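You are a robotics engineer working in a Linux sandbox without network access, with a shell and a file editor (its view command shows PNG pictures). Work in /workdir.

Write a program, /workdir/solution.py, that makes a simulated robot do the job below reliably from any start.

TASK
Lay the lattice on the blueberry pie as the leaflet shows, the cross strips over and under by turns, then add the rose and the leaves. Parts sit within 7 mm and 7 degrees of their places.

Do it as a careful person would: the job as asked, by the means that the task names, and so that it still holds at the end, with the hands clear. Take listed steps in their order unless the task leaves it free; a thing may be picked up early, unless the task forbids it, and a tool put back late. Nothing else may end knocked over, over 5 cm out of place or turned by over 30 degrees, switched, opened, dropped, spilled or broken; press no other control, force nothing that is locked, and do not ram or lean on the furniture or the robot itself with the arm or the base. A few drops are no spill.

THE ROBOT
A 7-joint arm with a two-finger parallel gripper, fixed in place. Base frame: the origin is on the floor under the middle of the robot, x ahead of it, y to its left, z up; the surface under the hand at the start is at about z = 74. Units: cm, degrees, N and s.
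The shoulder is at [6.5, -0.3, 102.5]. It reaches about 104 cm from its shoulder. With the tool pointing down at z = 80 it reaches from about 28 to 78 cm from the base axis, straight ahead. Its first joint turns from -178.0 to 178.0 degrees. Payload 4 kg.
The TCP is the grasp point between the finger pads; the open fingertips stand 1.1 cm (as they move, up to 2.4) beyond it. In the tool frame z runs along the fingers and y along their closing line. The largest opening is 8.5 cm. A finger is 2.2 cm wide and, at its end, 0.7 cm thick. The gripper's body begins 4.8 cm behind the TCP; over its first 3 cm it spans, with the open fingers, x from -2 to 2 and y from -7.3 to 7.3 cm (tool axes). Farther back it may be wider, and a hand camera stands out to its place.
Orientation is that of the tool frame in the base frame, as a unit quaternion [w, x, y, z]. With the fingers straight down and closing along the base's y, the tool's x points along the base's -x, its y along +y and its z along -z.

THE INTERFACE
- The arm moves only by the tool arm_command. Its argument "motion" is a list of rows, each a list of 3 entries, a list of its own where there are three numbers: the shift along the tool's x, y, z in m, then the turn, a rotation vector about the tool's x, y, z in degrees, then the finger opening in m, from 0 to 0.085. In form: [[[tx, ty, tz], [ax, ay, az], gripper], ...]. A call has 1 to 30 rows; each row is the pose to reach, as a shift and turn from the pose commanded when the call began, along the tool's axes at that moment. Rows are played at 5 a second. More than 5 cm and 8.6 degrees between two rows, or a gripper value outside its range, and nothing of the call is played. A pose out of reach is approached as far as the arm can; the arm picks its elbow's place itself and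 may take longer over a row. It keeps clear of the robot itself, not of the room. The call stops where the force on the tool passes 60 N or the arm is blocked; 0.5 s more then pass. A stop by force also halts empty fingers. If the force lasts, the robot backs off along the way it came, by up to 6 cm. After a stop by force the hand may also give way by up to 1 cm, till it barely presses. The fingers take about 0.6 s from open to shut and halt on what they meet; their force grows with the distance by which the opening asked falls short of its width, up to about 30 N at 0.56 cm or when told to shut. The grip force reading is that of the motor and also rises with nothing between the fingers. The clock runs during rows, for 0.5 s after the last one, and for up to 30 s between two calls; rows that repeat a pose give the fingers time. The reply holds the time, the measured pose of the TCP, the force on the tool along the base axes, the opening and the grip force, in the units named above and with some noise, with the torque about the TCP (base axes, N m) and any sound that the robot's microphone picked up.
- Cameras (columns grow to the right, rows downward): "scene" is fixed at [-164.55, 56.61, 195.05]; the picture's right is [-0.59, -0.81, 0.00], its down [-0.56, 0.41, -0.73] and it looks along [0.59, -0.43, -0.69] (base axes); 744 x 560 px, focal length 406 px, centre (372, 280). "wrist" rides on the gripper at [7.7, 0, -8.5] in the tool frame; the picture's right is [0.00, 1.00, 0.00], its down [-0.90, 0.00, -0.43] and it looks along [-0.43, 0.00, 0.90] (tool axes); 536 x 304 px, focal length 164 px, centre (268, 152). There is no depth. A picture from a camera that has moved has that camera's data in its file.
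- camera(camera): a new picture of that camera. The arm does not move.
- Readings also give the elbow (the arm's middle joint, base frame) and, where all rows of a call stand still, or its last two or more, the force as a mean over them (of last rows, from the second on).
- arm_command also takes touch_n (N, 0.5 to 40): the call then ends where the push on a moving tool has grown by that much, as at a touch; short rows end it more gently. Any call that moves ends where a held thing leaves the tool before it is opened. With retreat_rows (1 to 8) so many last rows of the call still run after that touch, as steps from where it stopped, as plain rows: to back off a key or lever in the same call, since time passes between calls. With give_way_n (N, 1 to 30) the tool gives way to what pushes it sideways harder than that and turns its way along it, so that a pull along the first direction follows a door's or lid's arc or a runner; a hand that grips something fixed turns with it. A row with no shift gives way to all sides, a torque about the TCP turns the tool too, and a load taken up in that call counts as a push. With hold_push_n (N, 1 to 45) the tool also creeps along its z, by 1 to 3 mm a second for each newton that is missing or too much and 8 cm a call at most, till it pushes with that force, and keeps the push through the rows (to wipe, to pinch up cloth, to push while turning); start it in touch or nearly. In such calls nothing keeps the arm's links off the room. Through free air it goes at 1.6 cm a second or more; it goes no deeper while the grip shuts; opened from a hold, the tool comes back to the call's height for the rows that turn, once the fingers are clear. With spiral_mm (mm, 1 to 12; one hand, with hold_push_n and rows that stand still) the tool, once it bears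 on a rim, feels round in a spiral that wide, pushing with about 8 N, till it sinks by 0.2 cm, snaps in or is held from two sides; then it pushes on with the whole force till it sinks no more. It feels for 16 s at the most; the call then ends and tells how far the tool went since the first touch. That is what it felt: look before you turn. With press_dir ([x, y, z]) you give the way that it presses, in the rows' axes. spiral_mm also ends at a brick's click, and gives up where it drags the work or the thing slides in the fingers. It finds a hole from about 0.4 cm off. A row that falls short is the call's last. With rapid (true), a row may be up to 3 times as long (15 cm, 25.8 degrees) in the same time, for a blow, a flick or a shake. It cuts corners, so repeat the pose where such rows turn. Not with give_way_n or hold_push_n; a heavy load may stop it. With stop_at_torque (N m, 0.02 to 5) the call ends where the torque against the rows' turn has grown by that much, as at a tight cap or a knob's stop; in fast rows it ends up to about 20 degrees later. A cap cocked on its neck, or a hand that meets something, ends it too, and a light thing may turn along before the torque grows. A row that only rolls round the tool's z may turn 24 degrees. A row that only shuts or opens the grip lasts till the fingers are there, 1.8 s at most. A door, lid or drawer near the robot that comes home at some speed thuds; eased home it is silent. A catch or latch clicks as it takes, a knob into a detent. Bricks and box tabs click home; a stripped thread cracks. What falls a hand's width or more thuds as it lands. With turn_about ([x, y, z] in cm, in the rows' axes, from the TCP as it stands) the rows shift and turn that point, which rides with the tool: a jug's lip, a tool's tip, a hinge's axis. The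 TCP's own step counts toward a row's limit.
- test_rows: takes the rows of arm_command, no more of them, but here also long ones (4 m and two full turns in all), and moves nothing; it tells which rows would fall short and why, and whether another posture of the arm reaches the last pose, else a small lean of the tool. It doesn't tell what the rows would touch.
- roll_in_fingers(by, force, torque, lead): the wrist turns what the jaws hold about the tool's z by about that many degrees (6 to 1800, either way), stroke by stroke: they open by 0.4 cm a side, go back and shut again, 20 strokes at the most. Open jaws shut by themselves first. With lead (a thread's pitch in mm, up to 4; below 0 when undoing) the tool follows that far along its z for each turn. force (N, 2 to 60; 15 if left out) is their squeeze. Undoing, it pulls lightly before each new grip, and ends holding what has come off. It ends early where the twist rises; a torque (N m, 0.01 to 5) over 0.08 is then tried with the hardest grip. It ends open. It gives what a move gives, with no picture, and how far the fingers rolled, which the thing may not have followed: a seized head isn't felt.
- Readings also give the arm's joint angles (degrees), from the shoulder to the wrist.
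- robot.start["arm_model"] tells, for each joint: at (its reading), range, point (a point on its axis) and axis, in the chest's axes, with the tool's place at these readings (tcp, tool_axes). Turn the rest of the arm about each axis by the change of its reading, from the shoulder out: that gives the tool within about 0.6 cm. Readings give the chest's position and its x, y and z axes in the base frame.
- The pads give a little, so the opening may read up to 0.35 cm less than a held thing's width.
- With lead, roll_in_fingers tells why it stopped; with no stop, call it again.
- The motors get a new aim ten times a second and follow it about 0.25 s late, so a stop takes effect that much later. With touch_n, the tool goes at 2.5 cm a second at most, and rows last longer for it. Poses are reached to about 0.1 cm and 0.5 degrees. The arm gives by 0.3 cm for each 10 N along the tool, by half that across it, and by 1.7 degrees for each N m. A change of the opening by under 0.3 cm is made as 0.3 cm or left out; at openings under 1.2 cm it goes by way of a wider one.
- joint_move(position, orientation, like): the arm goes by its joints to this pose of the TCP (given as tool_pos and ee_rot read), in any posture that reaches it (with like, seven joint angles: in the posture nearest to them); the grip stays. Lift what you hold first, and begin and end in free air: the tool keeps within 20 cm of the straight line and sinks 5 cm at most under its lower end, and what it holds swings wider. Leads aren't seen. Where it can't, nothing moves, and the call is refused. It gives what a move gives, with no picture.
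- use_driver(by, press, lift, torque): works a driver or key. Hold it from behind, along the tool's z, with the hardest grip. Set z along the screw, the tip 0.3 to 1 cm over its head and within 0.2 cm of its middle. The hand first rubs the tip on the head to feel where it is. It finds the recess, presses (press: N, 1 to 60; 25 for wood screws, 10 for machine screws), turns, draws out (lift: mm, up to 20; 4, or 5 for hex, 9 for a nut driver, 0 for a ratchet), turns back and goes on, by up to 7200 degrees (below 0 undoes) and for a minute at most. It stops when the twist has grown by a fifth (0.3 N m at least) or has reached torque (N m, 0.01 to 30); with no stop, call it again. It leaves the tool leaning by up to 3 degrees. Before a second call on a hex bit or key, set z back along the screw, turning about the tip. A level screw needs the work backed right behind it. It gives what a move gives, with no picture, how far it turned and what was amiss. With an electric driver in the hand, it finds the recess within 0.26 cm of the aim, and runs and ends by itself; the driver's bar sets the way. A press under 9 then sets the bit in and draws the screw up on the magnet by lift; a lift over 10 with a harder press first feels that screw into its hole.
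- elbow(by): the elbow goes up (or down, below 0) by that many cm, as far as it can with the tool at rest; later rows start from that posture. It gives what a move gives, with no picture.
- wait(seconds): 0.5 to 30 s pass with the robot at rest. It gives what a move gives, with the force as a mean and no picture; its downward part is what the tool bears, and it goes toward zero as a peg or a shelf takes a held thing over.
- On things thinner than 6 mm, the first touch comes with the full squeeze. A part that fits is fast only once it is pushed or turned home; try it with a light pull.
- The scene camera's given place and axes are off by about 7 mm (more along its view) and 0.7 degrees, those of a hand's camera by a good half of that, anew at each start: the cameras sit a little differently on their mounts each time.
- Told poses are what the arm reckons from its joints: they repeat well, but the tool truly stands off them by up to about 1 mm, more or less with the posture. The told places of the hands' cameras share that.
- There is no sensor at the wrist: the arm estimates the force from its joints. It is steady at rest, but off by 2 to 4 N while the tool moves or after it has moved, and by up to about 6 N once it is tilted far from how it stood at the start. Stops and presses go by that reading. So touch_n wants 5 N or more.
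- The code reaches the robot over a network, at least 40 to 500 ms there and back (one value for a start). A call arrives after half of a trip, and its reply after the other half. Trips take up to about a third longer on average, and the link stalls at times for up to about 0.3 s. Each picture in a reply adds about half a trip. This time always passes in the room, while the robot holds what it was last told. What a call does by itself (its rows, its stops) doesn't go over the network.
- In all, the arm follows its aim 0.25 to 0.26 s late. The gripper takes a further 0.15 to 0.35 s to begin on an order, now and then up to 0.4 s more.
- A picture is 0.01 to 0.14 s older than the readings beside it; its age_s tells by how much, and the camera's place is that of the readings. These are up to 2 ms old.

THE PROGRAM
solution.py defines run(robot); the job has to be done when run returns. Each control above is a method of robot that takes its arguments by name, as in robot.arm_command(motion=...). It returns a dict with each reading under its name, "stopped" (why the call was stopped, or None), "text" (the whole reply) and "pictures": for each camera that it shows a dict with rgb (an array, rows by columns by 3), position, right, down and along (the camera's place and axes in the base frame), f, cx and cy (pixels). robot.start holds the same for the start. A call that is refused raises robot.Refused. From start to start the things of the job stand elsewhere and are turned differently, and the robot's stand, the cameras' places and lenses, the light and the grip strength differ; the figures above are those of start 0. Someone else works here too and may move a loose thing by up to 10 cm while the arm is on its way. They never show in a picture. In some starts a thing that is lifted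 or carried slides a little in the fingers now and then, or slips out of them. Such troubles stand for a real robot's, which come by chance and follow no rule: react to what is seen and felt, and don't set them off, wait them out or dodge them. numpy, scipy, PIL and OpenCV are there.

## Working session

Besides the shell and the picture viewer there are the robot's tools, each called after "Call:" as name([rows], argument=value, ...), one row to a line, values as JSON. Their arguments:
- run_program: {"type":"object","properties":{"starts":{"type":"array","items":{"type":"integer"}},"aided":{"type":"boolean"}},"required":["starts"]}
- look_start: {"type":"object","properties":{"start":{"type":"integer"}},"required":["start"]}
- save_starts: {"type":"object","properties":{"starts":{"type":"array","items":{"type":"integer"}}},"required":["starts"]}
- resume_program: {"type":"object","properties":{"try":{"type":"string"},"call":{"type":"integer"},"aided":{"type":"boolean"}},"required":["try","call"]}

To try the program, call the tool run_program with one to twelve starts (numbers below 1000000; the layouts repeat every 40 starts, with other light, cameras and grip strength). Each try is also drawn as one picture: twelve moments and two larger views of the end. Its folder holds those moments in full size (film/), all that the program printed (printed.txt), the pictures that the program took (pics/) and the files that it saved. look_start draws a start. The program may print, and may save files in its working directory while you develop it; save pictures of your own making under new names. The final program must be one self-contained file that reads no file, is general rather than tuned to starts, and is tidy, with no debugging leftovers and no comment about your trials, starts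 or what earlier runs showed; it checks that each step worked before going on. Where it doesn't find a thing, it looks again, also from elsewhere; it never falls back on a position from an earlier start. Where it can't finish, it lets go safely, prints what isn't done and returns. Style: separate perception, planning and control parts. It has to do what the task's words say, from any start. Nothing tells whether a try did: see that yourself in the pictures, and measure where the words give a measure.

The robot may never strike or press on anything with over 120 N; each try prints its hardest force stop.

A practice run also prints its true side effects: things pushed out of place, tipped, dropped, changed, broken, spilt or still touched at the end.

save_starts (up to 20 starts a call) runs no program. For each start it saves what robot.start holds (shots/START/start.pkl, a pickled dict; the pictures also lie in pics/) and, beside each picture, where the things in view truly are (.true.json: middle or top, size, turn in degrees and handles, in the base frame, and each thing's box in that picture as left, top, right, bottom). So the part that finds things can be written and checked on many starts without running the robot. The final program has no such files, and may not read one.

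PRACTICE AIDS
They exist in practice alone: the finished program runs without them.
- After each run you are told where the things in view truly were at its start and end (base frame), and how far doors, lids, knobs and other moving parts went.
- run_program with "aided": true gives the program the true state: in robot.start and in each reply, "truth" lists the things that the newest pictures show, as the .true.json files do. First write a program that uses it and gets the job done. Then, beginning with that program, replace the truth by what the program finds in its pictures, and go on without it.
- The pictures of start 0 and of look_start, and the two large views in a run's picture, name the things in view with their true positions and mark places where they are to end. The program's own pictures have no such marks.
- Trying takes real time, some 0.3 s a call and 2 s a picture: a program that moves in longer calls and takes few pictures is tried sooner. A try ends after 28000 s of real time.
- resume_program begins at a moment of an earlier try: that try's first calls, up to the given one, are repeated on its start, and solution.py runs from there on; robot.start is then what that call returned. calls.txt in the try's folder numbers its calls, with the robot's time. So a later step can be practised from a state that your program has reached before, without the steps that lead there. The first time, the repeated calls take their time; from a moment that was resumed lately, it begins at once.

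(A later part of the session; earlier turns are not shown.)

```bash
cd /workdir; cat src/a_head.py src/b_perc.py
```

```text
"""Lay a lattice, a rose and six leaves on the blueberry pie, as its leaflet shows.

Lengths are in cm and angles in degrees, in the robot's base frame unless noted. The pose of a
thing is [x, y, z, yaw, pitch, roll], taken at the middle of its top face, x along its length.
"""
import copy
import itertools
from dataclasses import dataclass, field, replace

import cv2
import numpy as np
from scipy.ndimage import gaussian_filter1d
from scipy.spatial.transform import Rotation

# ======================================================================================
# Geometry of the workplace, the things and the hand
# ======================================================================================

TABLE_Z = 74.0
PLATE_Z = TABLE_Z + 0.3       # the racks' base plates
RAIL_Z = TABLE_Z + 1.0        # their rails, on which strips and leaves wait
CRUST_Z = TABLE_Z + 4.8
HANDLE_Z = TABLE_Z + 4.04
CRUST_RADIUS = 12.76
FILLING_RADIUS = 10.9
LEAFLET_BACK = 17.5           # the leaflet begins about this far behind the pie's middle
LEAFLET_HALF_WIDTH = 32.0
SHOULDER = np.array([6.0, 0.0, 102.5])
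UP = np.array([0.0, 0.0, 1.0])


def wrap(angle, period=360.0):
    return (angle + period / 2) % period - period / 2


def direction(angle):
    return np.array([np.cos(np.radians(angle)), np.sin(np.radians(angle)), 0.0])


def direction_grid(angles):
    return np.stack([np.cos(np.radians(angles)), np.sin(np.radians(angles))], axis=-1)


def distance(a, b):
    """Level distance between two points or poses."""
    return np.hypot(a[0] - b[0], a[1] - b[1])


def azimuth(point):
    return np.degrees(np.arctan2(point[1] - SHOULDER[1], point[0] - SHOULDER[0]))


def axes_of(pose):
    return Rotation.from_euler("ZYX", pose[3:], degrees=True).as_matrix()


def pose_of(position, axes):
    return np.r_[position, Rotation.from_matrix(axes).as_euler("ZYX", degrees=True)]


def flat_pose(x, y, z, yaw):
    return np.array([x, y, z, yaw, 0.0, 0.0])


def to_world(pose, points):
    return np.asarray(points) @ axes_of(pose).T + pose[:3]


def to_local(pose, points):
    return (np.asarray(points) - pose[:3]) @ axes_of(pose)


def slid(pose, by):
    """The pose after a shift along the thing's own length."""
    return np.r_[to_world(pose, [by, 0, 0]), pose[3:]]


def fingertip_reach(opening):
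    """How far the fingertips stand beyond the TCP; they swing on an arc as the jaws shut."""
    return np.interp(opening, [0.0, 1.0, 2.2, 3.6, 5.0, 6.5, 8.5], [2.4, 2.42, 2.39, 2.29, 2.09, 1.76, 1.1])


def hand_boxes(opening):
    """Corners of the boxes that enclose the fingers, their links and the palm, in the tool's axes."""
    tip, half = fingertip_reach(opening), opening / 2
    boxes = [(1.1, half, half + 0.8, tip - 1.5, tip),
             (1.3, half, half + 1.6, tip - 4.6, tip - 1.3),
             (1.7, half, half + 2.4, tip - 6.0, tip - 3.8),
             (1.2, half, half + 3.9, tip - 6.5, tip - 4.0),
             (2.0, max(half - 0.5, 0.9), 7.5, -6.5, tip - 5.8),
             (2.0, 0.0, 3.0, -7.0, -5.1)]
    return np.array([[[a, side * b, c] for a in (-x, x) for b in (y0, y1) for c in (z0, z1)]
                     for x, y0, y1, z0, z1 in boxes for side in (1, -1)])


@dataclass(frozen=True, eq=False)
class Rim:
    """A run of edge points on a thing's top face, with their outward normals."""
    points: np.ndarray
    normals: np.ndarray
    colour: str               # the colour channel that falls across this edge
    wall: float               # height of the side face under it
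    wall_shows: bool = False  # whether that face has the top's colour in this channel


def make_rim(xy, normals, colour, wall, z=0.0, wall_shows=False):
    xy, normals = np.asarray(xy, float), np.broadcast_to(np.asarray(normals, float), np.shape(xy))
    return Rim(np.c_[xy, np.full(len(xy), z)], np.c_[normals, np.zeros(len(xy))], colour, wall, wall_shows)


def straight_rim(a, b, colour, wall, z=0.0, spacing=0.27):
    """Edge from a to b, going counter-clockwise round the thing."""
    a, b = np.array(a, float), np.array(b, float)
    length = np.linalg.norm(b - a)
    return make_rim(np.linspace(a, b, int(length / spacing) + 1), np.array([b[1] - a[1], a[0] - b[0]]) / length,
                    colour, wall, z)


@dataclass(frozen=True, eq=False)
class Kind:
    name: str
    length: float
    width: float
    height: float
    colour: str
    rims: tuple
    contour: np.ndarray

    @property
    def is_strip(self):
        return self.length > 10

    @property
    def is_round(self):
        return self.length == self.width


def strip_kind(name, length):
    x, y = length / 2, 1.07
    rims = (straight_rim((0.3 - x, -y), (x - 0.3, -y), "dough", 0.5),
            straight_rim((x - 0.3, y), (0.3 - x, y), "dough", 0.5),
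            straight_rim((x, -0.75), (x, 0.75), "dough", 0.5, spacing=0.16),
            straight_rim((-x, 0.75), (-x, -0.75), "dough", 0.5, spacing=0.16))
    return Kind(name, length, 2.2, 0.5, "dough", rims, np.array([[x, y, 0], [-x, y, 0], [-x, -y, 0], [x, -y, 0]]))


def leaf_kind():
    x = np.linspace(-1.95, 1.95, 28)
    y, normals = 1.17 * (1 - (x / 2.1) ** 2), direction_grid(90 - np.degrees(np.arctan(2.34 * x / 2.1 ** 2)))
    rims = tuple(make_rim(np.c_[x, y] * side, normals * side, "glaze", 0.5, wall_shows=True) for side in (1, -1))
    return Kind("leaf", 4.2, 2.4, 0.5, "glaze", rims, np.vstack([rim.points for rim in rims]))


def rose_kind():
    normals = direction_grid(np.arange(0, 360, 8))
    rim = make_rim(1.45 * normals, normals, "glaze", 1.0, z=-0.1, wall_shows=True)
    return Kind("rose", 3.0, 3.0, 1.4, "glaze", (rim,), rim.points)


def pie_kind():
    """The crimped edge of the crust, then the three edges of each handle; x runs through the handles."""
    angles = np.arange(0, 360, 1.43)
    crimp = np.radians(36 * angles)
    radius, slope = CRUST_RADIUS - 0.15 * np.cos(crimp), np.degrees(np.arctan(0.36 * np.sin(crimp)))
    rims = [make_rim(radius[:, None] * direction_grid(angles), direction_grid(angles - slope), "dough", 0.1, -0.27)]
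    for s in (1, -1):
        for a, b, spacing in (((13.5, -3.52), (14.8, -3.07), 0.1), ((14.8, 3.07), (13.5, 3.52), 0.1),
                              ((15.72, -1.8), (15.72, 1.8), 0.25)):
            rims.append(straight_rim(s * np.array(a), s * np.array(b), "teal", 0.2, HANDLE_Z - CRUST_Z, spacing))
    return Kind("pie", 31.6, 26.2, 4.8, "dough", tuple(rims), rims[0].points[::8])


LONG, SHORT = strip_kind("long strip", 23.5), strip_kind("short strip", 17.5)
LEAF, ROSE, PIE = leaf_kind(), rose_kind(), pie_kind()


@dataclass(eq=False)
class Thing:
    kind: Kind
    pose: np.ndarray

    def blocks(self, margin):
        """Convex sets of points that together enclose the thing's pastry, grown by the margin."""
        if self.kind is PIE:
            ring = [radius * direction(angle) for angle in range(0, 361, 10)
                    for radius in (FILLING_RADIUS - margin, CRUST_RADIUS + margin)]
            return [to_world(self.pose, ring[k:k + 4]) for k in range(0, 72, 2)]
        outline = self.kind.contour * [1 + 2 * margin / self.kind.length, 1 + 2 * margin / self.kind.width, 0]
        return [to_world(self.pose, np.vstack([outline, outline - self.kind.height * UP]))]

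    def top_under(self, points, margin):
        """Height of the thing's top below each point, and 0 beside it."""
        x, y, z = to_local(self.pose, np.c_[points[:, :2], np.full(len(points), self.pose[2])]).T
        over = (np.abs(x) < self.kind.length / 2 + margin) & (np.abs(y) < self.kind.width / 2 + margin)
        if self.kind is PIE:
            radius = np.hypot(x, y) - margin
            dish = (radius < self.kind.width / 2) | over & (np.abs(y) < 4)
            return np.select([radius < CRUST_RADIUS + 0.15, dish], [CRUST_Z, HANDLE_Z])
        return over * (self.pose[2] - z)


def ground_under(points, things, floor, margin):
    """Height of the highest thing, or else of the floor, below each point."""
    return np.max([np.full(len(points), floor)] + [thing.top_under(points, margin) for thing in things], axis=0)


# ======================================================================================
# Perception
# ======================================================================================

@dataclass
class Camera:
    """What is learnt about the wrist camera: the error of its mount and its colour cast."""
    mount: np.ndarray = field(default_factory=lambda: np.zeros(6))  # shift and turn, in its own axes
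    gains: np.ndarray = field(default_factory=lambda: np.ones(3))


class View:
    """One wrist picture, with the pose of the hand that took it."""

    def __init__(self, picture, camera, tool_position, tool_axes, opening):
        self.camera, self.tool_position, self.tool_axes, self.opening = camera, tool_position, tool_axes, opening
        self.rgb = np.asarray(picture["rgb"], np.float32)
        self.told_position = np.array(picture["position"], float)
        self.told_axes = np.array([picture["right"], picture["down"], picture["along"]], float).T
        self.focal, self.centre = picture["f"], np.array([picture["cx"], picture["cy"]]) - 0.5
        self.refresh()

    def refresh(self):
        """Work out the colour channels and the hand's mask with what is now known of the camera."""
        r, g, b = np.moveaxis(self.rgb * self.camera.gains.astype(np.float32), -1, 0)
        self.channels = {"dough": r - 0.8 * b, "glaze": r - 1.25 * b, "teal": (g + b) / 2 - r,
                         "warmth": 200 * (r - b) / (r + b + 30), "yellow": (g - b) / np.maximum(r - b, 5),
                         "light": (r + g + b) / 3}
        self.clear = np.pad(np.ones(np.subtract(r.shape, 4), np.float32), 2)
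        for wider in (0.1, 0.5):
            self._blank((hand_boxes(self.opening + wider) + [0, 0, 0.1]) @ self.tool_axes.T + self.tool_position)

    def _blank(self, blocks):
        for block in blocks:
            pixels = np.round(np.clip(self.project(block), -9999, 9999)).astype(np.int32)
            cv2.fillConvexPoly(self.clear, cv2.convexHull(pixels), 0)

    def without(self, things):
        """This view with known things blanked out, so that they cannot be taken for the one sought."""
        view = copy.copy(self)
        view.clear = self.clear.copy()
        view._blank([block for thing in things for block in thing.blocks(0.2)])
        return view

    def frame(self, mount=None):
        mount = self.camera.mount if mount is None else mount
        return (self.told_position + self.told_axes @ mount[:3],
                self.told_axes @ Rotation.from_rotvec(mount[3:], degrees=True).as_matrix())

    def project(self, points, mount=None):
        position, axes = self.frame(mount)
        local = (points - position) @ axes
        return self.centre + self.focal * local[..., :2] / np.maximum(local[..., 2:], 0.5)

    def sample(self, image, pixels):
        flat = np.clip(pixels, -9, 9999).astype(np.float32).reshape(len(pixels), -1, 2)
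        return cv2.remap(image, flat, None, cv2.INTER_LINEAR).reshape(pixels.shape[:-1])


class Plan:
    """A square patch of a level plane, onto which pictures are laid flat."""

    def __init__(self, centre, z, half_size, cell):
        self.cell = cell
        steps = np.arange(-int(half_size / cell), int(half_size / cell) + 1) * cell
        x, y = np.meshgrid(centre[0] + steps, centre[1] + steps)
        self.points = np.stack([x, y, np.full_like(x, z)], axis=-1)

    def lay(self, view, image):
        """The image on this plane, and where it is seen."""
        pixels = view.project(self.points)
        return view.sample(image, pixels), view.sample(view.clear, pixels) > 0.99


@dataclass
class Edges:
    """Where a view shows the edge points of a thing."""
    view: View
    points: np.ndarray   # in the thing's axes
    pixels: np.ndarray
    normals: np.ndarray  # in the picture
    scale: np.ndarray    # pixels per cm across the edge
    in_sight: int        # how many points could be looked for

    def misfit(self, pose, mount=None):
        """Distance in cm of each edge from where that pose would put it."""
        offsets = self.view.project(to_world(pose, self.points), mount) - self.pixels
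        return np.sum(offsets * self.normals, axis=1) / self.scale

    @property
    def noise(self):
        return np.hypot(0.06, 0.4 / self.scale)

    def agreeing(self, pose):
        return np.sum(np.abs(self.misfit(pose)) < 2.2 * self.noise)


LEAST_STEP = 14.0  # the weakest fall of colour that counts as an edge


def trace_edges(view, kind, pose, reach):
    """Search across each rim, up to reach either way, for the fall of its colour."""
    eye, axes = to_local(pose, view.frame()[0]), axes_of(pose)
    steps = np.arange(-int(reach * 32) - 8, int(reach * 32) + 9) * 0.5
    found, in_sight = [], 0
    for rim in kind.rims:
        points, sight = rim.points.copy(), eye - rim.points
        wall = np.sum(sight * rim.normals, axis=1) / np.abs(sight[:, 2]) * rim.wall
        if rim.wall_shows:
            points[wall > 0, 2] -= rim.wall
        world, outward = to_world(pose, points), rim.normals @ axes.T
        pixels = view.project(world)
        tangents = view.project(world + 0.05 * np.cross(axes[:, 2], outward)) - pixels
        tangents /= np.linalg.norm(tangents, axis=1, keepdims=True) + 1e-9
        normals = tangents[:, ::-1] * [1, -1]
        scale = np.sum((view.project(world + 0.05 * outward) - pixels) * normals, axis=1) / 0.05
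        normals, scale = normals * np.sign(scale)[:, None], np.maximum(np.abs(scale), 1e-3)
        line = pixels[:, None] + steps[:, None] * normals[:, None]
        profile = sum(view.sample(view.channels[rim.colour], line + k * tangents[:, None]) for k in (-1, 0, 1)) / 3
        fall = -gaussian_filter1d(profile, 2.0, axis=1, order=1, mode="nearest") * 6
        clear = gaussian_filter1d(view.sample(view.clear, line), 1.2, axis=1, mode="nearest") > 0.98
        usable = clear[:, len(steps) // 2] & (scale > 1.5) & (rim.wall_shows | (wall * scale < 1.0))
        span = np.maximum(reach * scale, 1.5)[:, None]
        peak = (fall > np.roll(fall, 1, axis=1)) & (fall >= np.roll(fall, -1, axis=1))
        merit = fall * (peak & clear & (np.abs(steps) <= span)) * (1 - 0.4 * (steps / span) ** 2)
        best, rows = np.clip(np.argmax(merit, axis=1), 1, len(steps) - 2), np.arange(len(points))
        before, top, after = (fall[rows, best + k] for k in (-1, 0, 1))
        offset = steps[best] + 0.25 * (before - after) / np.minimum(before - 2 * top + after, -1e-6)
        keep = usable & (merit[rows, best] > 0) & (top > LEAST_STEP)
        found.append([column[keep] for column in (points, pixels + offset[:, None] * normals, normals, scale)])
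        in_sight += usable.sum()
    return Edges(view, *(np.concatenate(column) for column in zip(*found)), in_sight)


def solve(residuals, start, spread, prior, softness, rounds):
    """Robust least squares; each unknown is held to its prior within its spread (0: fixed)."""
    values = np.array(start, float)
    free = np.flatnonzero(spread)
    stiffness = 1 / np.asarray(spread, float)[free] ** 2
    for _ in range(rounds):
        now = residuals(values)
        slopes = np.stack([(residuals(values + 1e-3 * np.eye(len(values))[i]) - now) / 1e-3 for i in free], axis=1)
        weighted = slopes.T / (1 + (now / softness) ** 2) ** 2
        normal = weighted @ slopes + np.diag(stiffness)
        values[free] -= np.linalg.solve(normal, weighted @ now + stiffness * (values - prior)[free])
    return values


@dataclass(eq=False)
class Fit(Thing):
    agreeing: int  # edge points that bear the pose out
    in_sight: int  # edge points that could be looked for

    @property
    def support(self):
        return self.agreeing / max(self.in_sight, 12)

    @property
    def merit(self):
        return self.agreeing * self.support

    def bears_out(self, pose, shift, turn):
        """Whether this is a sound fit, and no farther than that from the pose."""
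        return self.support > 0.55 and distance(self.pose, pose) < shift and abs(wrap(self.pose[3] - pose[3])) < turn


def level_spread(kind):
    """How far a thing that lies level at a known height may be from the guess, in its own axes."""
    return np.array([3.0, 3.0, 0, 0 if kind.is_round else 15.0, 0, 0])


def loose_spread(kind):
    """The same for a part that may lie at any height and slope."""
    return level_spread(kind) + ([0, 0, 2.0, 0, 0, 0] if kind.is_round else [0, 0, 2.0, 0, 8.0, 12.0])


def fit_pose(views, kind, guess, spread):
    """Bring the outline of a thing onto its edges in the views, beginning at a guess."""
    along, across = direction(guess[3]), direction(guess[3] + 90)

    def changed(by):
        return guess + np.r_[by[0] * along + by[1] * across + by[2] * UP, by[3:]]

    change = np.zeros(6)
    for reach in (0.9, 0.5, 0.3):
        edges = [trace_edges(view, kind, changed(change), reach) for view in views]
        change = solve(lambda by: np.concatenate([e.misfit(changed(by)) / e.noise for e in edges]),
                       change, spread, np.zeros(6), softness=1.5 + 7 * reach, rounds=5)
    pose = changed(change)
    return Fit(kind, pose, sum(e.agreeing(pose) for e in edges), sum(e.in_sight for e in edges))


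def agreement(view, thing):
    """The share of a thing's outline that the view shows where its pose puts it."""
    edges = trace_edges(view, thing.kind, thing.pose, 0.3)
    return edges.agreeing(thing.pose) / max(edges.in_sight, 1)


def is_gone(view, thing):
    """Whether the view has a thing's spot well in sight and shows that it has left."""
    fit = fit_pose([view], thing.kind, thing.pose, level_spread(thing.kind))
    well_seen = fit.in_sight > 0.6 * sum(len(rim.points) for rim in thing.kind.rims)
    return well_seen and (fit.support < 0.4 or distance(fit.pose, thing.pose) > 1.0)


def guesses_in_depth(view, thing):
    """Poses at other heights and slopes that would look much the same in that view."""
    eye = view.frame()[0]
    sight = (thing.pose[:3] - eye) / (thing.pose[2] - eye[2])
    return [np.r_[thing.pose[:3] + rise * sight, thing.pose[3], pitch, 0]
            for rise in (0, -0.9, 0.9, -1.8, 1.8) for pitch in ((0, -11, 11) if thing.kind.is_strip else (0,))]


def end_overrun(view, kind, pose, end):
    """How far a strip's end (+1 or -1) lies beyond where the pose puts it; NaN where it isn't seen.

    Even on other dough the end shows, as the first sharp change of brightness on the way outward."""
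    steps = np.arange(-4.5, 3.5, 0.04)
    lanes = np.broadcast_arrays(end * (kind.length / 2 + steps[:, None]), np.linspace(-0.8, 0.8, 11), 0.0)
    pixels = view.project(to_world(pose, np.stack(lanes, axis=-1)))
    light = np.log(view.sample(view.channels["light"], pixels) + 10).mean(axis=1)
    slope = np.abs(gaussian_filter1d(light, 2.0, order=1, mode="nearest")) / 0.04
    seen = np.logical_and.accumulate(view.sample(view.clear, pixels).min(axis=1) > 0.99)
    peaks = np.flatnonzero((slope[:-3] > 0.38) & (slope[:-3] >= np.max([slope[1:-2], slope[2:-1]], axis=0)) & seen[3:])
    return steps[peaks[0]] if len(peaks) and peaks[0] > 5 else np.nan


def midrib_turn(view, pose):
    """The turn that brings a leaf's pose onto its dark midrib; 0 where that is too faint."""
    turns, along, across = np.arange(-12, 12.1, 0.5), np.linspace(-1.55, 1.55, 32), np.arange(-0.45, 0.46, 0.03)
    lines = (along[:, None] * direction_grid(turns)[:, None, None]
             + across[:, None, None] * direction_grid(turns + 90)[:, None, None])
    pixels = view.project(to_world(pose, np.pad(lines, [(0, 0)] * 3 + [(0, 1)])))
    light = view.sample(view.channels["light"], pixels).mean(axis=-1)
    darkness = (light[:, :-12] + light[:, 12:] - 2 * light[:, 6:-6]).max(axis=1)
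    return turns[np.argmax(gaussian_filter1d(darkness, 2))] if darkness.max() > 12 else 0.0


def best_fit(views, kind, guesses, spread):
    return max((fit_pose(views, kind, guess, spread) for guess in guesses), key=lambda fit: fit.merit)


def has_other_length(views, fit):
    """Whether a strip of the other length would explain the views better than this one."""
    kind = SHORT if fit.kind is LONG else LONG
    rival = best_fit(views, kind, [slid(fit.pose, by) for by in (-3, 3)], level_spread(kind))
    return rival.merit > 1.05 * fit.merit


def measure(views, kind, guesses, spread, others):
    """The best fit of a part among other things, sharpened by its ends or its midrib in the first view."""
    masked = [view.without([thing for thing in others if thing.kind.colour == kind.colour]) for view in views]
    fit = best_fit(masked, kind, guesses, spread)
    if kind is LEAF:
        fit.pose[3] += midrib_turn(views[0], fit.pose)
    elif kind.is_strip:
        if spread[0] and fit.support < 0.95:  # the sides alone also fit a strip that lies far along itself
            other = best_fit(masked, kind, [slid(fit.pose, by) for by in (-10, -7, -4, 4, 7, 10)], spread)
            fit = other if other.support > fit.support + 0.04 and other.agreeing > 0.95 * fit.agreeing else fit
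        side = np.sign(to_local(fit.pose, views[0].frame()[0])[0])
        near, far = (end_overrun(views[0], kind, fit.pose, end) for end in (side, -side))
        shift = (near - far) / 2 if abs(near + far) < 0.5 else -far if np.isnan(near) else near
        fit.pose = slid(fit.pose, side * np.nan_to_num(shift))
        if abs(shift) > 0.3:
            fit = fit_pose(masked, kind, fit.pose, spread * [0, 1, 1, 1, 1, 1])
        if spread[0] and has_other_length(masked, fit):
            fit.agreeing = 0
    return fit


def find_in_hand(view, kind, expected, others):
    """Pose of a part that may have slid or sagged between the pads, or None where it is gone."""
    # A strip's slide shows only at its ends. The small spreads take up what is left of the camera's error.
    sliding = np.array([0, 0.03, 0, 0.15, 0, 0] if kind.is_strip else [1.5, 0.03, 0, 0, 0, 0])
    slides = (0,) if kind.is_strip else (0, -0.8, 0.8, -1.5, 1.5)
    level = measure([view], kind, [slid(expected, by) for by in slides], sliding, others)
    pitches = (0, -8, 8, -16, 16) if kind.is_strip and level.support < 0.6 else (0,)
    start = level.pose if level.support > 0.3 else expected
    sagged = measure([view], kind, [start + [0, 0, 0, 0, pitch, 0] for pitch in pitches],
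                     sliding + [0, 0, 0.5, 0, 4.0 * kind.is_strip, 0], others)
    if sagged.support < 0.55 or abs(sagged.pose[2] - expected[2]) > 1.2:
        return None
    if level.support < 0.6:
        return sagged.pose
    return level.pose if distance(level.pose, expected) > 0.3 or abs(level.pose[3] - expected[3]) > 2.5 else expected


def calibrate(camera, views, things):
    """Find the error of the camera's mount, and the things' poses, that make the views agree."""
    values = np.concatenate([camera.mount] + [thing.pose for thing in things])
    spread = np.concatenate([[0.5, 0.5, 0.8, 0.5, 0.5, 0.5]] + [level_spread(thing.kind) for thing in things])
    prior = np.r_[np.zeros(6), values[6:]]
    slots = [slice(6 + 6 * i, 12 + 6 * i) for i in range(len(things))]
    for reach in (1.0, 0.7, 0.45, 0.3):
        edges = [(slot, trace_edges(view, thing.kind, values[slot], reach))
                 for slot, thing in zip(slots, things) for view in views]
        values = solve(lambda v: np.concatenate([e.misfit(v[slot], v[:6]) / e.noise for slot, e in edges]),
                       values, spread, prior, softness=1.5 + 7 * reach, rounds=3)
        camera.mount = values[:6]
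        for view in views:
            view.refresh()
    for slot, thing in zip(slots, things):
        thing.pose = values[slot]


def balance_colours(camera, view):
    """Set the gains so that the grey counter, most of the picture's lighter half, comes out neutral."""
    pixels = view.rgb[view.clear > 0]
    light = pixels.mean(axis=1)
    usable = (light > np.percentile(light, 45)) & (pixels.max(axis=1) < 250)
    if usable.sum() > 500:
        tints, light = pixels[usable] / light[usable, None], light[usable]
        grey = np.ptp(tints / np.median(tints, axis=0), axis=1) < 0.2
        camera.gains = np.clip(135 / np.median(light[grey]), 0.75, 1.5) / np.median(tints[grey], axis=0)
    view.refresh()


def masked_mean(image, seen, kernel):
    """Mean of the seen cells under the kernel at each place, and the share of it that is seen."""
    kernel = kernel.astype(np.float32) / kernel.sum()
    share = cv2.filter2D(seen.astype(np.float32), -1, kernel, borderType=cv2.BORDER_CONSTANT)
    total = cv2.filter2D(np.float32(image * seen), -1, kernel, borderType=cv2.BORDER_CONSTANT)
    return total / np.maximum(share, 1e-3), share


def spot_pie(view):
    """Rough pose of the pie: a ring of dough round a dark filling, its yaw from the teal handles."""
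    plan = Plan(view.tool_position, CRUST_Z, 60, 0.4)
    dough, seen = plan.lay(view, np.clip(view.channels["dough"], 0, 70))
    radius = np.hypot(*np.mgrid[-40:41, -40:41]) * plan.cell
    crust, crust_seen = masked_mean(dough, seen, (radius > FILLING_RADIUS) & (radius < CRUST_RADIUS))
    around, _ = masked_mean(dough, seen, (radius > CRUST_RADIUS + 0.3) & (radius < CRUST_RADIUS + 2))
    filling, _ = masked_mean(dough, seen, radius < FILLING_RADIUS - 0.5)
    score = (crust - 0.65 * around - 0.35 * filling) * np.minimum(crust_seen / 0.5, 1)
    best = np.unravel_index(np.argmax(score), score.shape)
    if score[best] < 20:
        return None
    centre = plan.points[best]
    angles = np.arange(360)
    ring = np.linspace(13.7, 15.2, 6)[:, None, None] * direction_grid(angles) + centre[:2]
    pixels = view.project(np.dstack([ring, np.full(ring.shape[:2], HANDLE_Z)]))
    teal = np.clip(view.sample(view.channels["teal"], pixels) - 8, 0, 25) * view.sample(view.clear, pixels)
    teal = gaussian_filter1d(teal.mean(axis=0).reshape(2, 180).sum(axis=0), 8, mode="wrap")
    return flat_pose(*centre, float(np.argmax(teal)))


def likeness(view, colour):
    """For each pixel, from 0 to 1, how much it looks like pale dough or like glazed pastry."""
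    warmth, yellow = (cv2.GaussianBlur(view.channels[name], (0, 0), 0.7) for name in ("warmth", "yellow"))
    glazed = np.clip((warmth - 33) / 12, 0, 1)
    pale = np.clip((view.channels["dough"] - 30) / 14, 0, 1) * np.clip((warmth - 1) / 6, 0, 1) * (1 - glazed)
    return (glazed if colour == "glaze" else pale) * np.clip((yellow - 0.3) / 0.15, 0, 1)


def is_plausible(view, thing):
    """Whether a thing has the colour of its kind and lies at a height and slope at which a part can rest."""
    kind = thing.kind
    face = np.linspace([-0.3 * kind.length, 0.2 * kind.width, 0], [0.3 * kind.length, -0.2 * kind.width, 0], 20)
    pixels = view.project(to_world(thing.pose, face))
    like, seen = view.sample(likeness(view, kind.colour), pixels), view.sample(view.clear, pixels)
    rests = TABLE_Z < thing.pose[2] < CRUST_Z + 4.5 and np.abs(thing.pose[4:]).max() < 45
    return rests and np.sum(like * seen) > 0.4 * np.sum(seen)


def stencils(kind, yaw, cell):
    """Masks of a thing's face and of the margins beside it and beyond its ends."""
    size = int((kind.length / 2 + 2.0) / cell)
    grid = np.stack(np.mgrid[-size:size + 1, -size:size + 1][::-1], axis=-1) * cell
    along, across = grid @ direction_grid(yaw), grid @ direction_grid(yaw + 90)
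    if kind.is_strip:
        beyond, beside = np.abs(along) - kind.length / 2, np.abs(across) - kind.width / 2
        end = (beyond > 0.3) & (beyond < 1.8) & (beside < -0.3)
        sides = (beyond < 0) & (beside > 0.4) & (beside < 1.2)
        return (beyond < 0) & (beside < -0.1), [sides, end & (along > 0), end & (along < 0)], [0.5, 0.25, 0.25]
    radius = np.hypot(along / kind.length, across / kind.width) * 2
    return radius < 0.92, [(radius > 1.05) & (radius < 1.6)], [1.2]


def spot_parts(view, kinds, z, centre, radius, least_seen):
    """Things of these kinds, all of one colour, whose tops lie near height z; the likeliest first."""
    plan = Plan(centre, z, radius + kinds[0].length / 2 + 2, 0.3 if kinds[0].is_strip else 0.2)
    image, seen = plan.lay(view, likeness(view, kinds[0].colour))
    shapes = [(kind, yaw) for kind in kinds
              for yaw in np.arange(0, 180, 3 if kind.is_strip else 180 if kind.is_round else 15)]
    best, which = np.zeros(image.shape, np.float32), np.zeros(image.shape, int)
    for number, (kind, yaw) in enumerate(shapes):
        face, margins, weights = stencils(kind, yaw, plan.cell)
        score, share = masked_mean(image, seen, face)
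        score = score - sum(w * masked_mean(image, seen, m)[0] for m, w in zip(margins, weights))
        score *= np.minimum(share / least_seen, 1) * (0.9 + 0.1 * share)
        which[score > best] = number
        best = np.maximum(best, score)
    best[np.linalg.norm(plan.points[..., :2] - centre[:2], axis=-1) > radius] = 0
    found = []
    while best.max() > 0.5 and len(found) < 20:
        index = np.unravel_index(np.argmax(best), best.shape)
        kind, yaw = shapes[which[index]]
        found.append(Thing(kind, flat_pose(*plan.points[index], yaw)))
        local = np.abs(to_local(found[-1].pose, plan.points))
        best[(local[..., 0] < kind.length * 0.7) & (local[..., 1] < kind.width)] = 0
    return found
```

```bash
cd /workdir; cat src/c_plan.py src/d_ctl.py
```

```text
# ======================================================================================
# Planning
# ======================================================================================

@dataclass(frozen=True, eq=False)
class Place:
    """Where a part belongs, in the pie's axes; layer counts the strips that lie under it."""
    name: str
    kind: Kind
    x: float
    y: float
    yaw: float
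    layer: int

    def pose(self, pie):
        middle = to_world(pie, [self.x, self.y, 0.5 * self.layer + self.kind.height])
        return flat_pose(*middle, pie[3] + self.yaw)

    def is_met(self, pose, pie, slack=1.0):
        """Whether a part at that pose sits well within the 7 mm and 7 degrees that are allowed."""
        target = self.pose(pie)
        turn = 0 if self.kind.is_round else abs(wrap(pose[3] - target[3], 180))
        return (distance(pose, target) < 0.42 * slack and abs(pose[2] - target[2]) < 0.5 * slack
                and turn < (2.2 if self.kind.is_strip else 4.3) * slack)


def leaflet_places():
    """The leaflet's steps 2 to 6: the cross strips lie over three strips and under the two between them."""
    pitch = 4.4
    places = [Place("bottom strip", SHORT if i else LONG, i * pitch, 0, 90, 0) for i in (0, -2, 2)]
    places += [Place("cross strip", SHORT if abs(i) == 2 else LONG, 0, i * pitch, 0, 1) for i in (0, -1, 1, -2, 2)]
    places += [Place("top strip", LONG, i * pitch, 0, 90, 2) for i in (-1, 1)]
    places += [Place("rose", ROSE, 0, 0, 0, 2)]
    places += [Place("leaf", LEAF, i * pitch, j * pitch, np.degrees(np.arctan2(j, i)), 3)
               for j in (0, -1.5, 1.5) for i in (-1, 1)]
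    return places


@dataclass(frozen=True, eq=False)
class Hand:
    """A pose of the tool: the camera looks toward heading, tilt swings the fingers that way and roll aside."""
    position: np.ndarray
    heading: float
    tilt: float = 0.0
    roll: float = 0.0

    @staticmethod
    def with_axes(position, axes):
        heading, pitch, roll = pose_of(position, axes * [-1, 1, -1])[3:]
        return Hand(position, heading, -pitch, roll)

    @property
    def axes(self):
        return axes_of([*self.position, self.heading, -self.tilt, self.roll]) * [-1, 1, -1]

    @property
    def twist(self):
        """Turn of the wrist from the middle of its range, where the camera looks back at the robot."""
        return wrap(self.heading - azimuth(self.position) - 180)

    @property
    def stretch(self):
        """Distance from the shoulder to the wrist."""
        return np.linalg.norm(self.position - 31.0 * self.axes[:, 2] - SHOULDER)

    def at_arms_length(self):
        return 25.0 < self.stretch < 72.8

    def in_reach(self):
        return self.at_arms_length() and abs(self.twist) < 130

    def shifted(self, by):
        return replace(self, position=self.position + by)

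    def at_height(self, z):
        return self.shifted((z - self.position[2]) * UP)

    def lack_of_room(self, openings, obstacles, floor, margin=0.35):
        """How far the hand has to rise for its fingers to work clear of the obstacles and the floor."""
        points = np.concatenate([hand_boxes(opening) for opening in openings])
        points = np.concatenate([points, (points[:, :4] + points[:, 4:]) / 2], axis=1).reshape(-1, 3)
        points = points @ self.axes.T + self.position
        return max(0.0, np.max(ground_under(points, obstacles, floor, margin) + TIP_CLEARANCE - points[:, 2]))

    def pose_in_hand(self, pose):
        return pose_of((pose[:3] - self.position) @ self.axes, self.axes.T @ axes_of(pose))

    def pose_in_world(self, pose):
        return pose_of(self.axes @ pose[:3] + self.position, self.axes @ axes_of(pose))


def facing(pose, heading):
    """The same thing, described so that its x points within a quarter turn of that heading."""
    if abs(wrap(pose[3] - heading)) <= 90:
        return pose
    return pose_of(pose[:3], axes_of(pose) * [-1, -1, 1])


TIP_CLEARANCE = 0.07  # between the fingertips and whatever lies under them
CARRY = 2.5           # height of a carried part over its place
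RELEASE = 0.9         # by how much the fingers open beyond a part's width to let it go
APPROACH = 1.6        # and to come down round it
TRAVEL_Z = 86.0       # the empty hand clears the finished pie at this height


def hover(kind, hand):
    """The pose over a grasp from which the camera sees the whole part."""
    return hand.shifted((8.5 if kind.is_strip else 5.5) * UP)


@dataclass(frozen=True, eq=False)
class Grasp:
    hand: Hand
    opening: float  # on the way down
    pinch: float    # holds the part with about a newton; a narrower one would dent or break it
    depth: float    # of the fingertips under the part's top


def pinching_hand(kind, pose, skew, lean, offset, depth):
    """The hand whose pads meet the part's sides that far from its middle, the fingertips that deep."""
    slant, touch = np.radians(abs(lean)), depth - 0.35 * min(kind.height, depth)
    corner = (min(touch / max(np.tan(slant), 1e-6), 2.2 * np.cos(slant)) - touch * np.tan(slant)) / 2
    hand, side = Hand.with_axes(np.zeros(3), axes_of(pose) @ Hand(np.zeros(3), skew, lean).axes), 1 if lean > 0 else -1
    low_corner = to_world(pose, [-side * corner - offset, 0, -depth])
    return hand.shifted(low_corner - hand.axes @ [1.1 * side, 0, fingertip_reach(kind.width)])


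def floor_under(part):
    return PLATE_Z if part.pose[2] - part.kind.height > TABLE_Z + 0.2 else TABLE_Z


def grasps(part, obstacles, offsets=(0.0,)):
    """Ways to pinch a part across its width at these distances from its middle, the best first.

    Parts hold best at their middle and with the fingertips past their underside. Far and very near ones
    need a leaning hand."""
    kind, options = part.kind, []
    depth = max(0.8, kind.height - 0.25)
    yaws = azimuth(part.pose) + np.arange(0, 360, 15) if kind.is_round else (part.pose[3], part.pose[3] + 180)
    leans = sorted(range(-60, 16, 3), key=abs)
    skews = (0, -8, 8, -15, 15) if kind is LEAF else (0,)
    for yaw, skew, offset in itertools.product(yaws, skews, offsets):
        pose = flat_pose(*part.pose[:3], yaw) if kind.is_round else facing(part.pose, yaw)
        hands = (pinching_hand(kind, pose, skew, lean, offset, depth) for lean in leans)
        hand = next((hand for hand in hands if hand.at_arms_length() and hover(kind, hand).at_arms_length()), None)
        if hand is None or not hand.in_reach():
            continue
        pinch = kind.width - (0.1 if kind.is_round else 0.09) + kind.width * (1 - np.cos(np.radians(skew)))
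        for play in (APPROACH, 0.8, 0.45):
            rise = hand.lack_of_room((pinch, kind.width + play), obstacles, floor_under(part), margin=play / 4)
            if depth - rise > 0.25:
                cost = (abs(hand.tilt) + 2.5 * abs(skew) + 0.05 * abs(hand.twist) + 80 * abs(offset) / kind.length
                        + 30 * rise + 3 / play)
                options.append((cost, Grasp(hand.shifted(rise * UP), kind.width + play, pinch, depth - rise)))
    return [grasp for _, grasp in sorted(options, key=lambda option: option[0])]


def held_pose(kind, pose, hand):
    """Pose of a part in the tool's axes once that hand has taken it and its pads have squared it up."""
    pose = flat_pose(*pose[:3], hand.heading) if kind.is_round else facing(pose, hand.heading)
    return hand.pose_in_hand(np.r_[pose[:5], hand.roll])


def laying_hand(kind, held, target, obstacles):
    """The hand that sets a part, held at that pose in the tool's axes, over its target; or None."""
    length = axes_of(held)[:, 0]
    tilt = -np.degrees(np.arctan2(-length[2], -length[0]))
    askew = Hand(np.zeros(3), 0, tilt).pose_in_world(held)[3]
    yaws = azimuth(target) + np.arange(0, 360, 15) if kind.is_round else (target[3], target[3] + 180)
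    hands = [Hand(np.zeros(3), yaw - askew, tilt) for yaw in yaws]
    hands = [hand.shifted(target[:3] + 0.06 * UP - hand.axes @ held[:3]) for hand in hands]
    hands = [hand for hand in hands if hand.in_reach() and hover(kind, hand).in_reach()]
    if not hands:
        return None
    hand = min(hands, key=lambda hand: abs(hand.twist))
    return hand.shifted(hand.lack_of_room((kind.width, kind.width + RELEASE), obstacles, TABLE_Z) * UP)


def plan_grasp(part, target, obstacles):
    """The best grasp from which the part can also be laid on its target, or None.

    Where there is no room to follow a part's roll, the hand follows half of it."""
    kind = part.kind
    offsets = (0.0,) if kind.is_round else (0.0, -0.7, 0.7) + (-1.3, 1.3) * kind.is_strip
    for share in (1.0, 0.5) if part.pose[5] else (1.0,):
        for grasp in grasps(Thing(kind, part.pose * [1, 1, 1, 1, 1, share]), obstacles, offsets):
            if laying_hand(kind, held_pose(kind, part.pose, grasp.hand), target, obstacles) is not None:
                return grasp
    return None


def settled(strip, shift, obstacles):
    """A strip after a level shift, resting on whatever is under it there; None if it would lean on an edge."""
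    pose = flat_pose(*strip.pose[:3] + shift, strip.pose[3])
    floor = min(RAIL_Z, strip.pose[2] - strip.kind.height)
    spine = np.linspace(-0.5, 0.5, 25)[:, None] * [strip.kind.length, 0, 0]
    left, middle, right = (ground_under(to_world(pose, spine + [0, y, 0]), obstacles, floor, -0.3).max()
                           for y in (1.4, 0.0, -1.4))
    pose[2] = middle + strip.kind.height
    return Thing(strip.kind, pose) if max(left, right) < middle + 0.15 else None


def plan_shove(strip, target, obstacles):
    """For a strip that is hemmed in at its middle: a hold nearer an end, and the least sideways shift
    after which it can be grasped; or None."""
    holds = grasps(strip, obstacles, np.linspace(-0.5, 0.5, 21) * (strip.kind.length - 0.6))
    for way, side in itertools.product(np.arange(0.6, 4.5, 0.2), (1, -1)):
        shift = way * side * direction(strip.pose[3] + 90)
        moved = settled(strip, shift, obstacles)
        if moved and moved.pose[2] < strip.pose[2] + 0.3 and plan_grasp(moved, target, obstacles):
            for hold in holds:
                if hold.hand.shifted(shift).lack_of_room((hold.opening,), obstacles, floor_under(strip), 0.1) < 0.05:
                    return hold, shift
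    return None


def within_reach(hand):
    """That pose, moved level toward or away from the robot till the arm has room for it."""
    inward = -direction(azimuth(hand.position))
    for _ in range(40):
        if hand.stretch >= 70:
            hand = hand.shifted(inward)
        elif distance(hand.position, SHOULDER) < 28:
            hand = hand.shifted(-inward)
    return hand


def viewpoint(point, heading, height, tilt=0.0):
    """A hand at that height from which the point is in view."""
    return within_reach(Hand(np.array([point[0], point[1], height]), heading, tilt))


def looking_hand(part, obstacles):
    """A pose for a close look at a part, over the grasp that it would get if nothing were in the way."""
    options = grasps(Thing(part.kind, flat_pose(*part.pose[:4])), [])
    if not options:
        return viewpoint(part.pose, azimuth(part.pose) + 180, TRAVEL_Z + 4, -30)
    hand = hover(part.kind, options[0].hand)
    return hand.shifted(hand.shifted(-2 * UP).lack_of_room((options[0].opening,), obstacles, TABLE_Z) * UP)


def side_steps(kind, hand):
    """Poses beside a looking one, to judge heights by; a strip needs two, as only its far edge shows clearly."""
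    beside = [hand.shifted(6 * side * hand.axes[:, 1]).at_height(max(hand.position[2], TRAVEL_Z)) for side in (1, -1)]
    beside.sort(key=lambda other: abs(other.stretch - 50))
    return [other if other.in_reach() else within_reach(other) for other in beside[:2 if kind.is_strip else 1]]


def overview(pie):
    """The pose from which the pie and both racks are in view."""
    return viewpoint(to_world(pie, [0, 2, 0]), pie[3] + 90, 106)


def pie_viewpoints(pie):
    return [viewpoint(pie, pie[3] + turn, z, tilt) for turn, z, tilt in ((0, 90, -12), (90, 88, 0), (180, 90, -12))]


def rack_viewpoints(pie):
    """Poses far apart, which show how the camera is turned about the tool's axis."""
    return [viewpoint(to_world(pie, [x, 2, 0]), pie[3] + 90, 89) for x in (22, -22)]


def lookouts(pie, hint):
    """Poses from which to search for a part: the overview, then closer ones, the nearest to the hint first."""
    spots = [hint[:3]] + sorted((to_world(pie, [x, 2, 0]) for x in (0, -17, 17, -34, 34)),
                                key=lambda spot: distance(spot, hint))
    return [overview(pie)] + [viewpoint(spot, azimuth(spot) + 180 + turn, 92, -12)
                              for k, spot in enumerate(spots) for turn in ((0, 70, -70) if k < 2 else (0,))]


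# ======================================================================================
# Control
# ======================================================================================

class Trouble(Exception):
    """The job cannot go on."""


class Arm:
    """Moves the hand through absolute poses and takes pictures."""

    def __init__(self, robot):
        self.robot, self.camera, self.opening = robot, Camera(), 8.5
        self._aim, self._turn = np.zeros(3), Rotation.identity()
        self._read(robot.start, trust=1.0)

    def _read(self, reply, trust):
        """Take in a reply; tells whether the hand is where it was sent.

        Rows count from the commanded pose. That is drawn toward the readings by the share given as trust, and
        all the way where the hand fell short."""
        w, x, y, z = reply["ee_rot"]
        position, rotation = np.array(reply["tool_pos"], float), Rotation.from_quat([x, y, z, w])
        self.hand = Hand.with_axes(position, rotation.as_matrix())
        self.width, self.joints, self.stopped = reply["gripper_width"], reply["joint angles"], reply.get("stopped")
        shift, turn = position - self._aim, (rotation * self._turn.inv()).as_rotvec(degrees=True)
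        there = not self.stopped and np.linalg.norm(shift) < 0.5 and np.linalg.norm(turn) < 1.5
        share = trust if there else 1.0
        self._aim, self._turn = self._aim + share * shift, Rotation.from_rotvec(share * turn, degrees=True) * self._turn
        return there

    def unwind(self, hand):
        """Go to a pose in free air with the elbow up and the wrist in the middle of its range."""
        x, y, z, w = Rotation.from_matrix(hand.axes).as_quat()
        self._read(self.robot.joint_move(position=hand.position.tolist(), orientation=[w, x, y, z],
                                         like=[azimuth(hand.position), 25, 0, 90, 0, 65, hand.twist]), trust=1.0)

    def keep_posture(self):
        """Where the elbow or the forearm has swung far round, set it back in the free air near the robot."""
        if max(abs(self.joints[2]), abs(self.joints[4])) > 80:
            bearing = azimuth(self.hand.position)
            free = Hand(SHOULDER + 32 * direction(bearing) + 5 * UP, bearing + 180)
            self.move(self.hand.at_height(98), replace(self.hand, position=free.position))
            self.unwind(free)

    def move(self, *goals, opening=None, step=4.0, **options):
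        """Pass through the goals in straight lines; tells whether the last one was reached."""
        self.opening = self.opening if opening is None else opening
        path, here = [], self.hand
        for goal in goals:
            turn = goal.twist - here.twist + wrap(azimuth(goal.position) - azimuth(here.position))
            shift, turns = goal.position - here.position, np.array([turn, goal.tilt - here.tilt, goal.roll - here.roll])
            count = int(max(np.linalg.norm(shift) / step, np.abs(turns).sum() / 7.0) + 0.97)
            path += [Hand(here.position + k * shift, *([here.heading, here.tilt, here.roll] + k * turns))
                     for k in np.arange(1, count + 1) / max(count, 1)]
            here = goal
        path.append(here)
        return all(self._play(path[first:first + 22], options) for first in range(0, len(path), 22))

    def _play(self, path, options):
        back = self._turn.inv()
        rows = [[(back.apply(hand.position - self._aim) / 100).tolist(),
                 (back * Rotation.from_matrix(hand.axes)).as_rotvec(degrees=True).tolist(),
                 self.opening / 100] for hand in path]
        reply = self.robot.arm_command(motion=rows, **options)
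        self._aim, self._turn = path[-1].position, Rotation.from_matrix(path[-1].axes)
        return self._read(reply, trust=0.3)

    def travel(self, goal, height=TRAVEL_Z, opening=None):
        """Go to the goal, keeping the TCP at that height or above while it moves sideways."""
        for turning_apart in (False, True):
            up = self.hand.at_height(max(height, self.hand.position[2]))
            over = goal.at_height(max(height, goal.position[2]))
            inner, outer = sorted((up, over), key=lambda hand: distance(hand.position, SHOULDER))
            turn = [replace(outer, position=inner.position)] * turning_apart
            if self.move(up, *turn, over, goal, opening=opening):
                return
            if self.stopped:
                raise Trouble("something is in the arm's way")
        raise Trouble("the arm cannot reach a pose that it needs")

    def lower(self, goal):
        """Line up over the goal and come down slowly; tells whether it got there without a touch."""
        near = goal.at_height(min(goal.position[2] + 1.5, self.hand.position[2]))
        return self.move(goal.at_height(self.hand.position[2]), near, step=3.0) and self.move(goal, step=0.5, touch_n=7)

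    def rise(self, by):
        self.move(self.hand.shifted(by * UP))

    def grip(self, opening):
        self.opening = opening
        self._read(self.robot.arm_command(motion=[[[0, 0, 0], [0, 0, 0], opening / 100]]), trust=0.0)

    def view_of(self, picture):
        return View(picture, self.camera, self.hand.position, self.hand.axes, self.width)

    def look(self, hand=None, height=TRAVEL_Z, opening=None):
        """A picture from that pose, or from where the hand is."""
        if hand is not None:
            self.travel(hand, height, opening)
        return self.view_of(self.robot.camera(camera="wrist")["pictures"]["wrist"])
```

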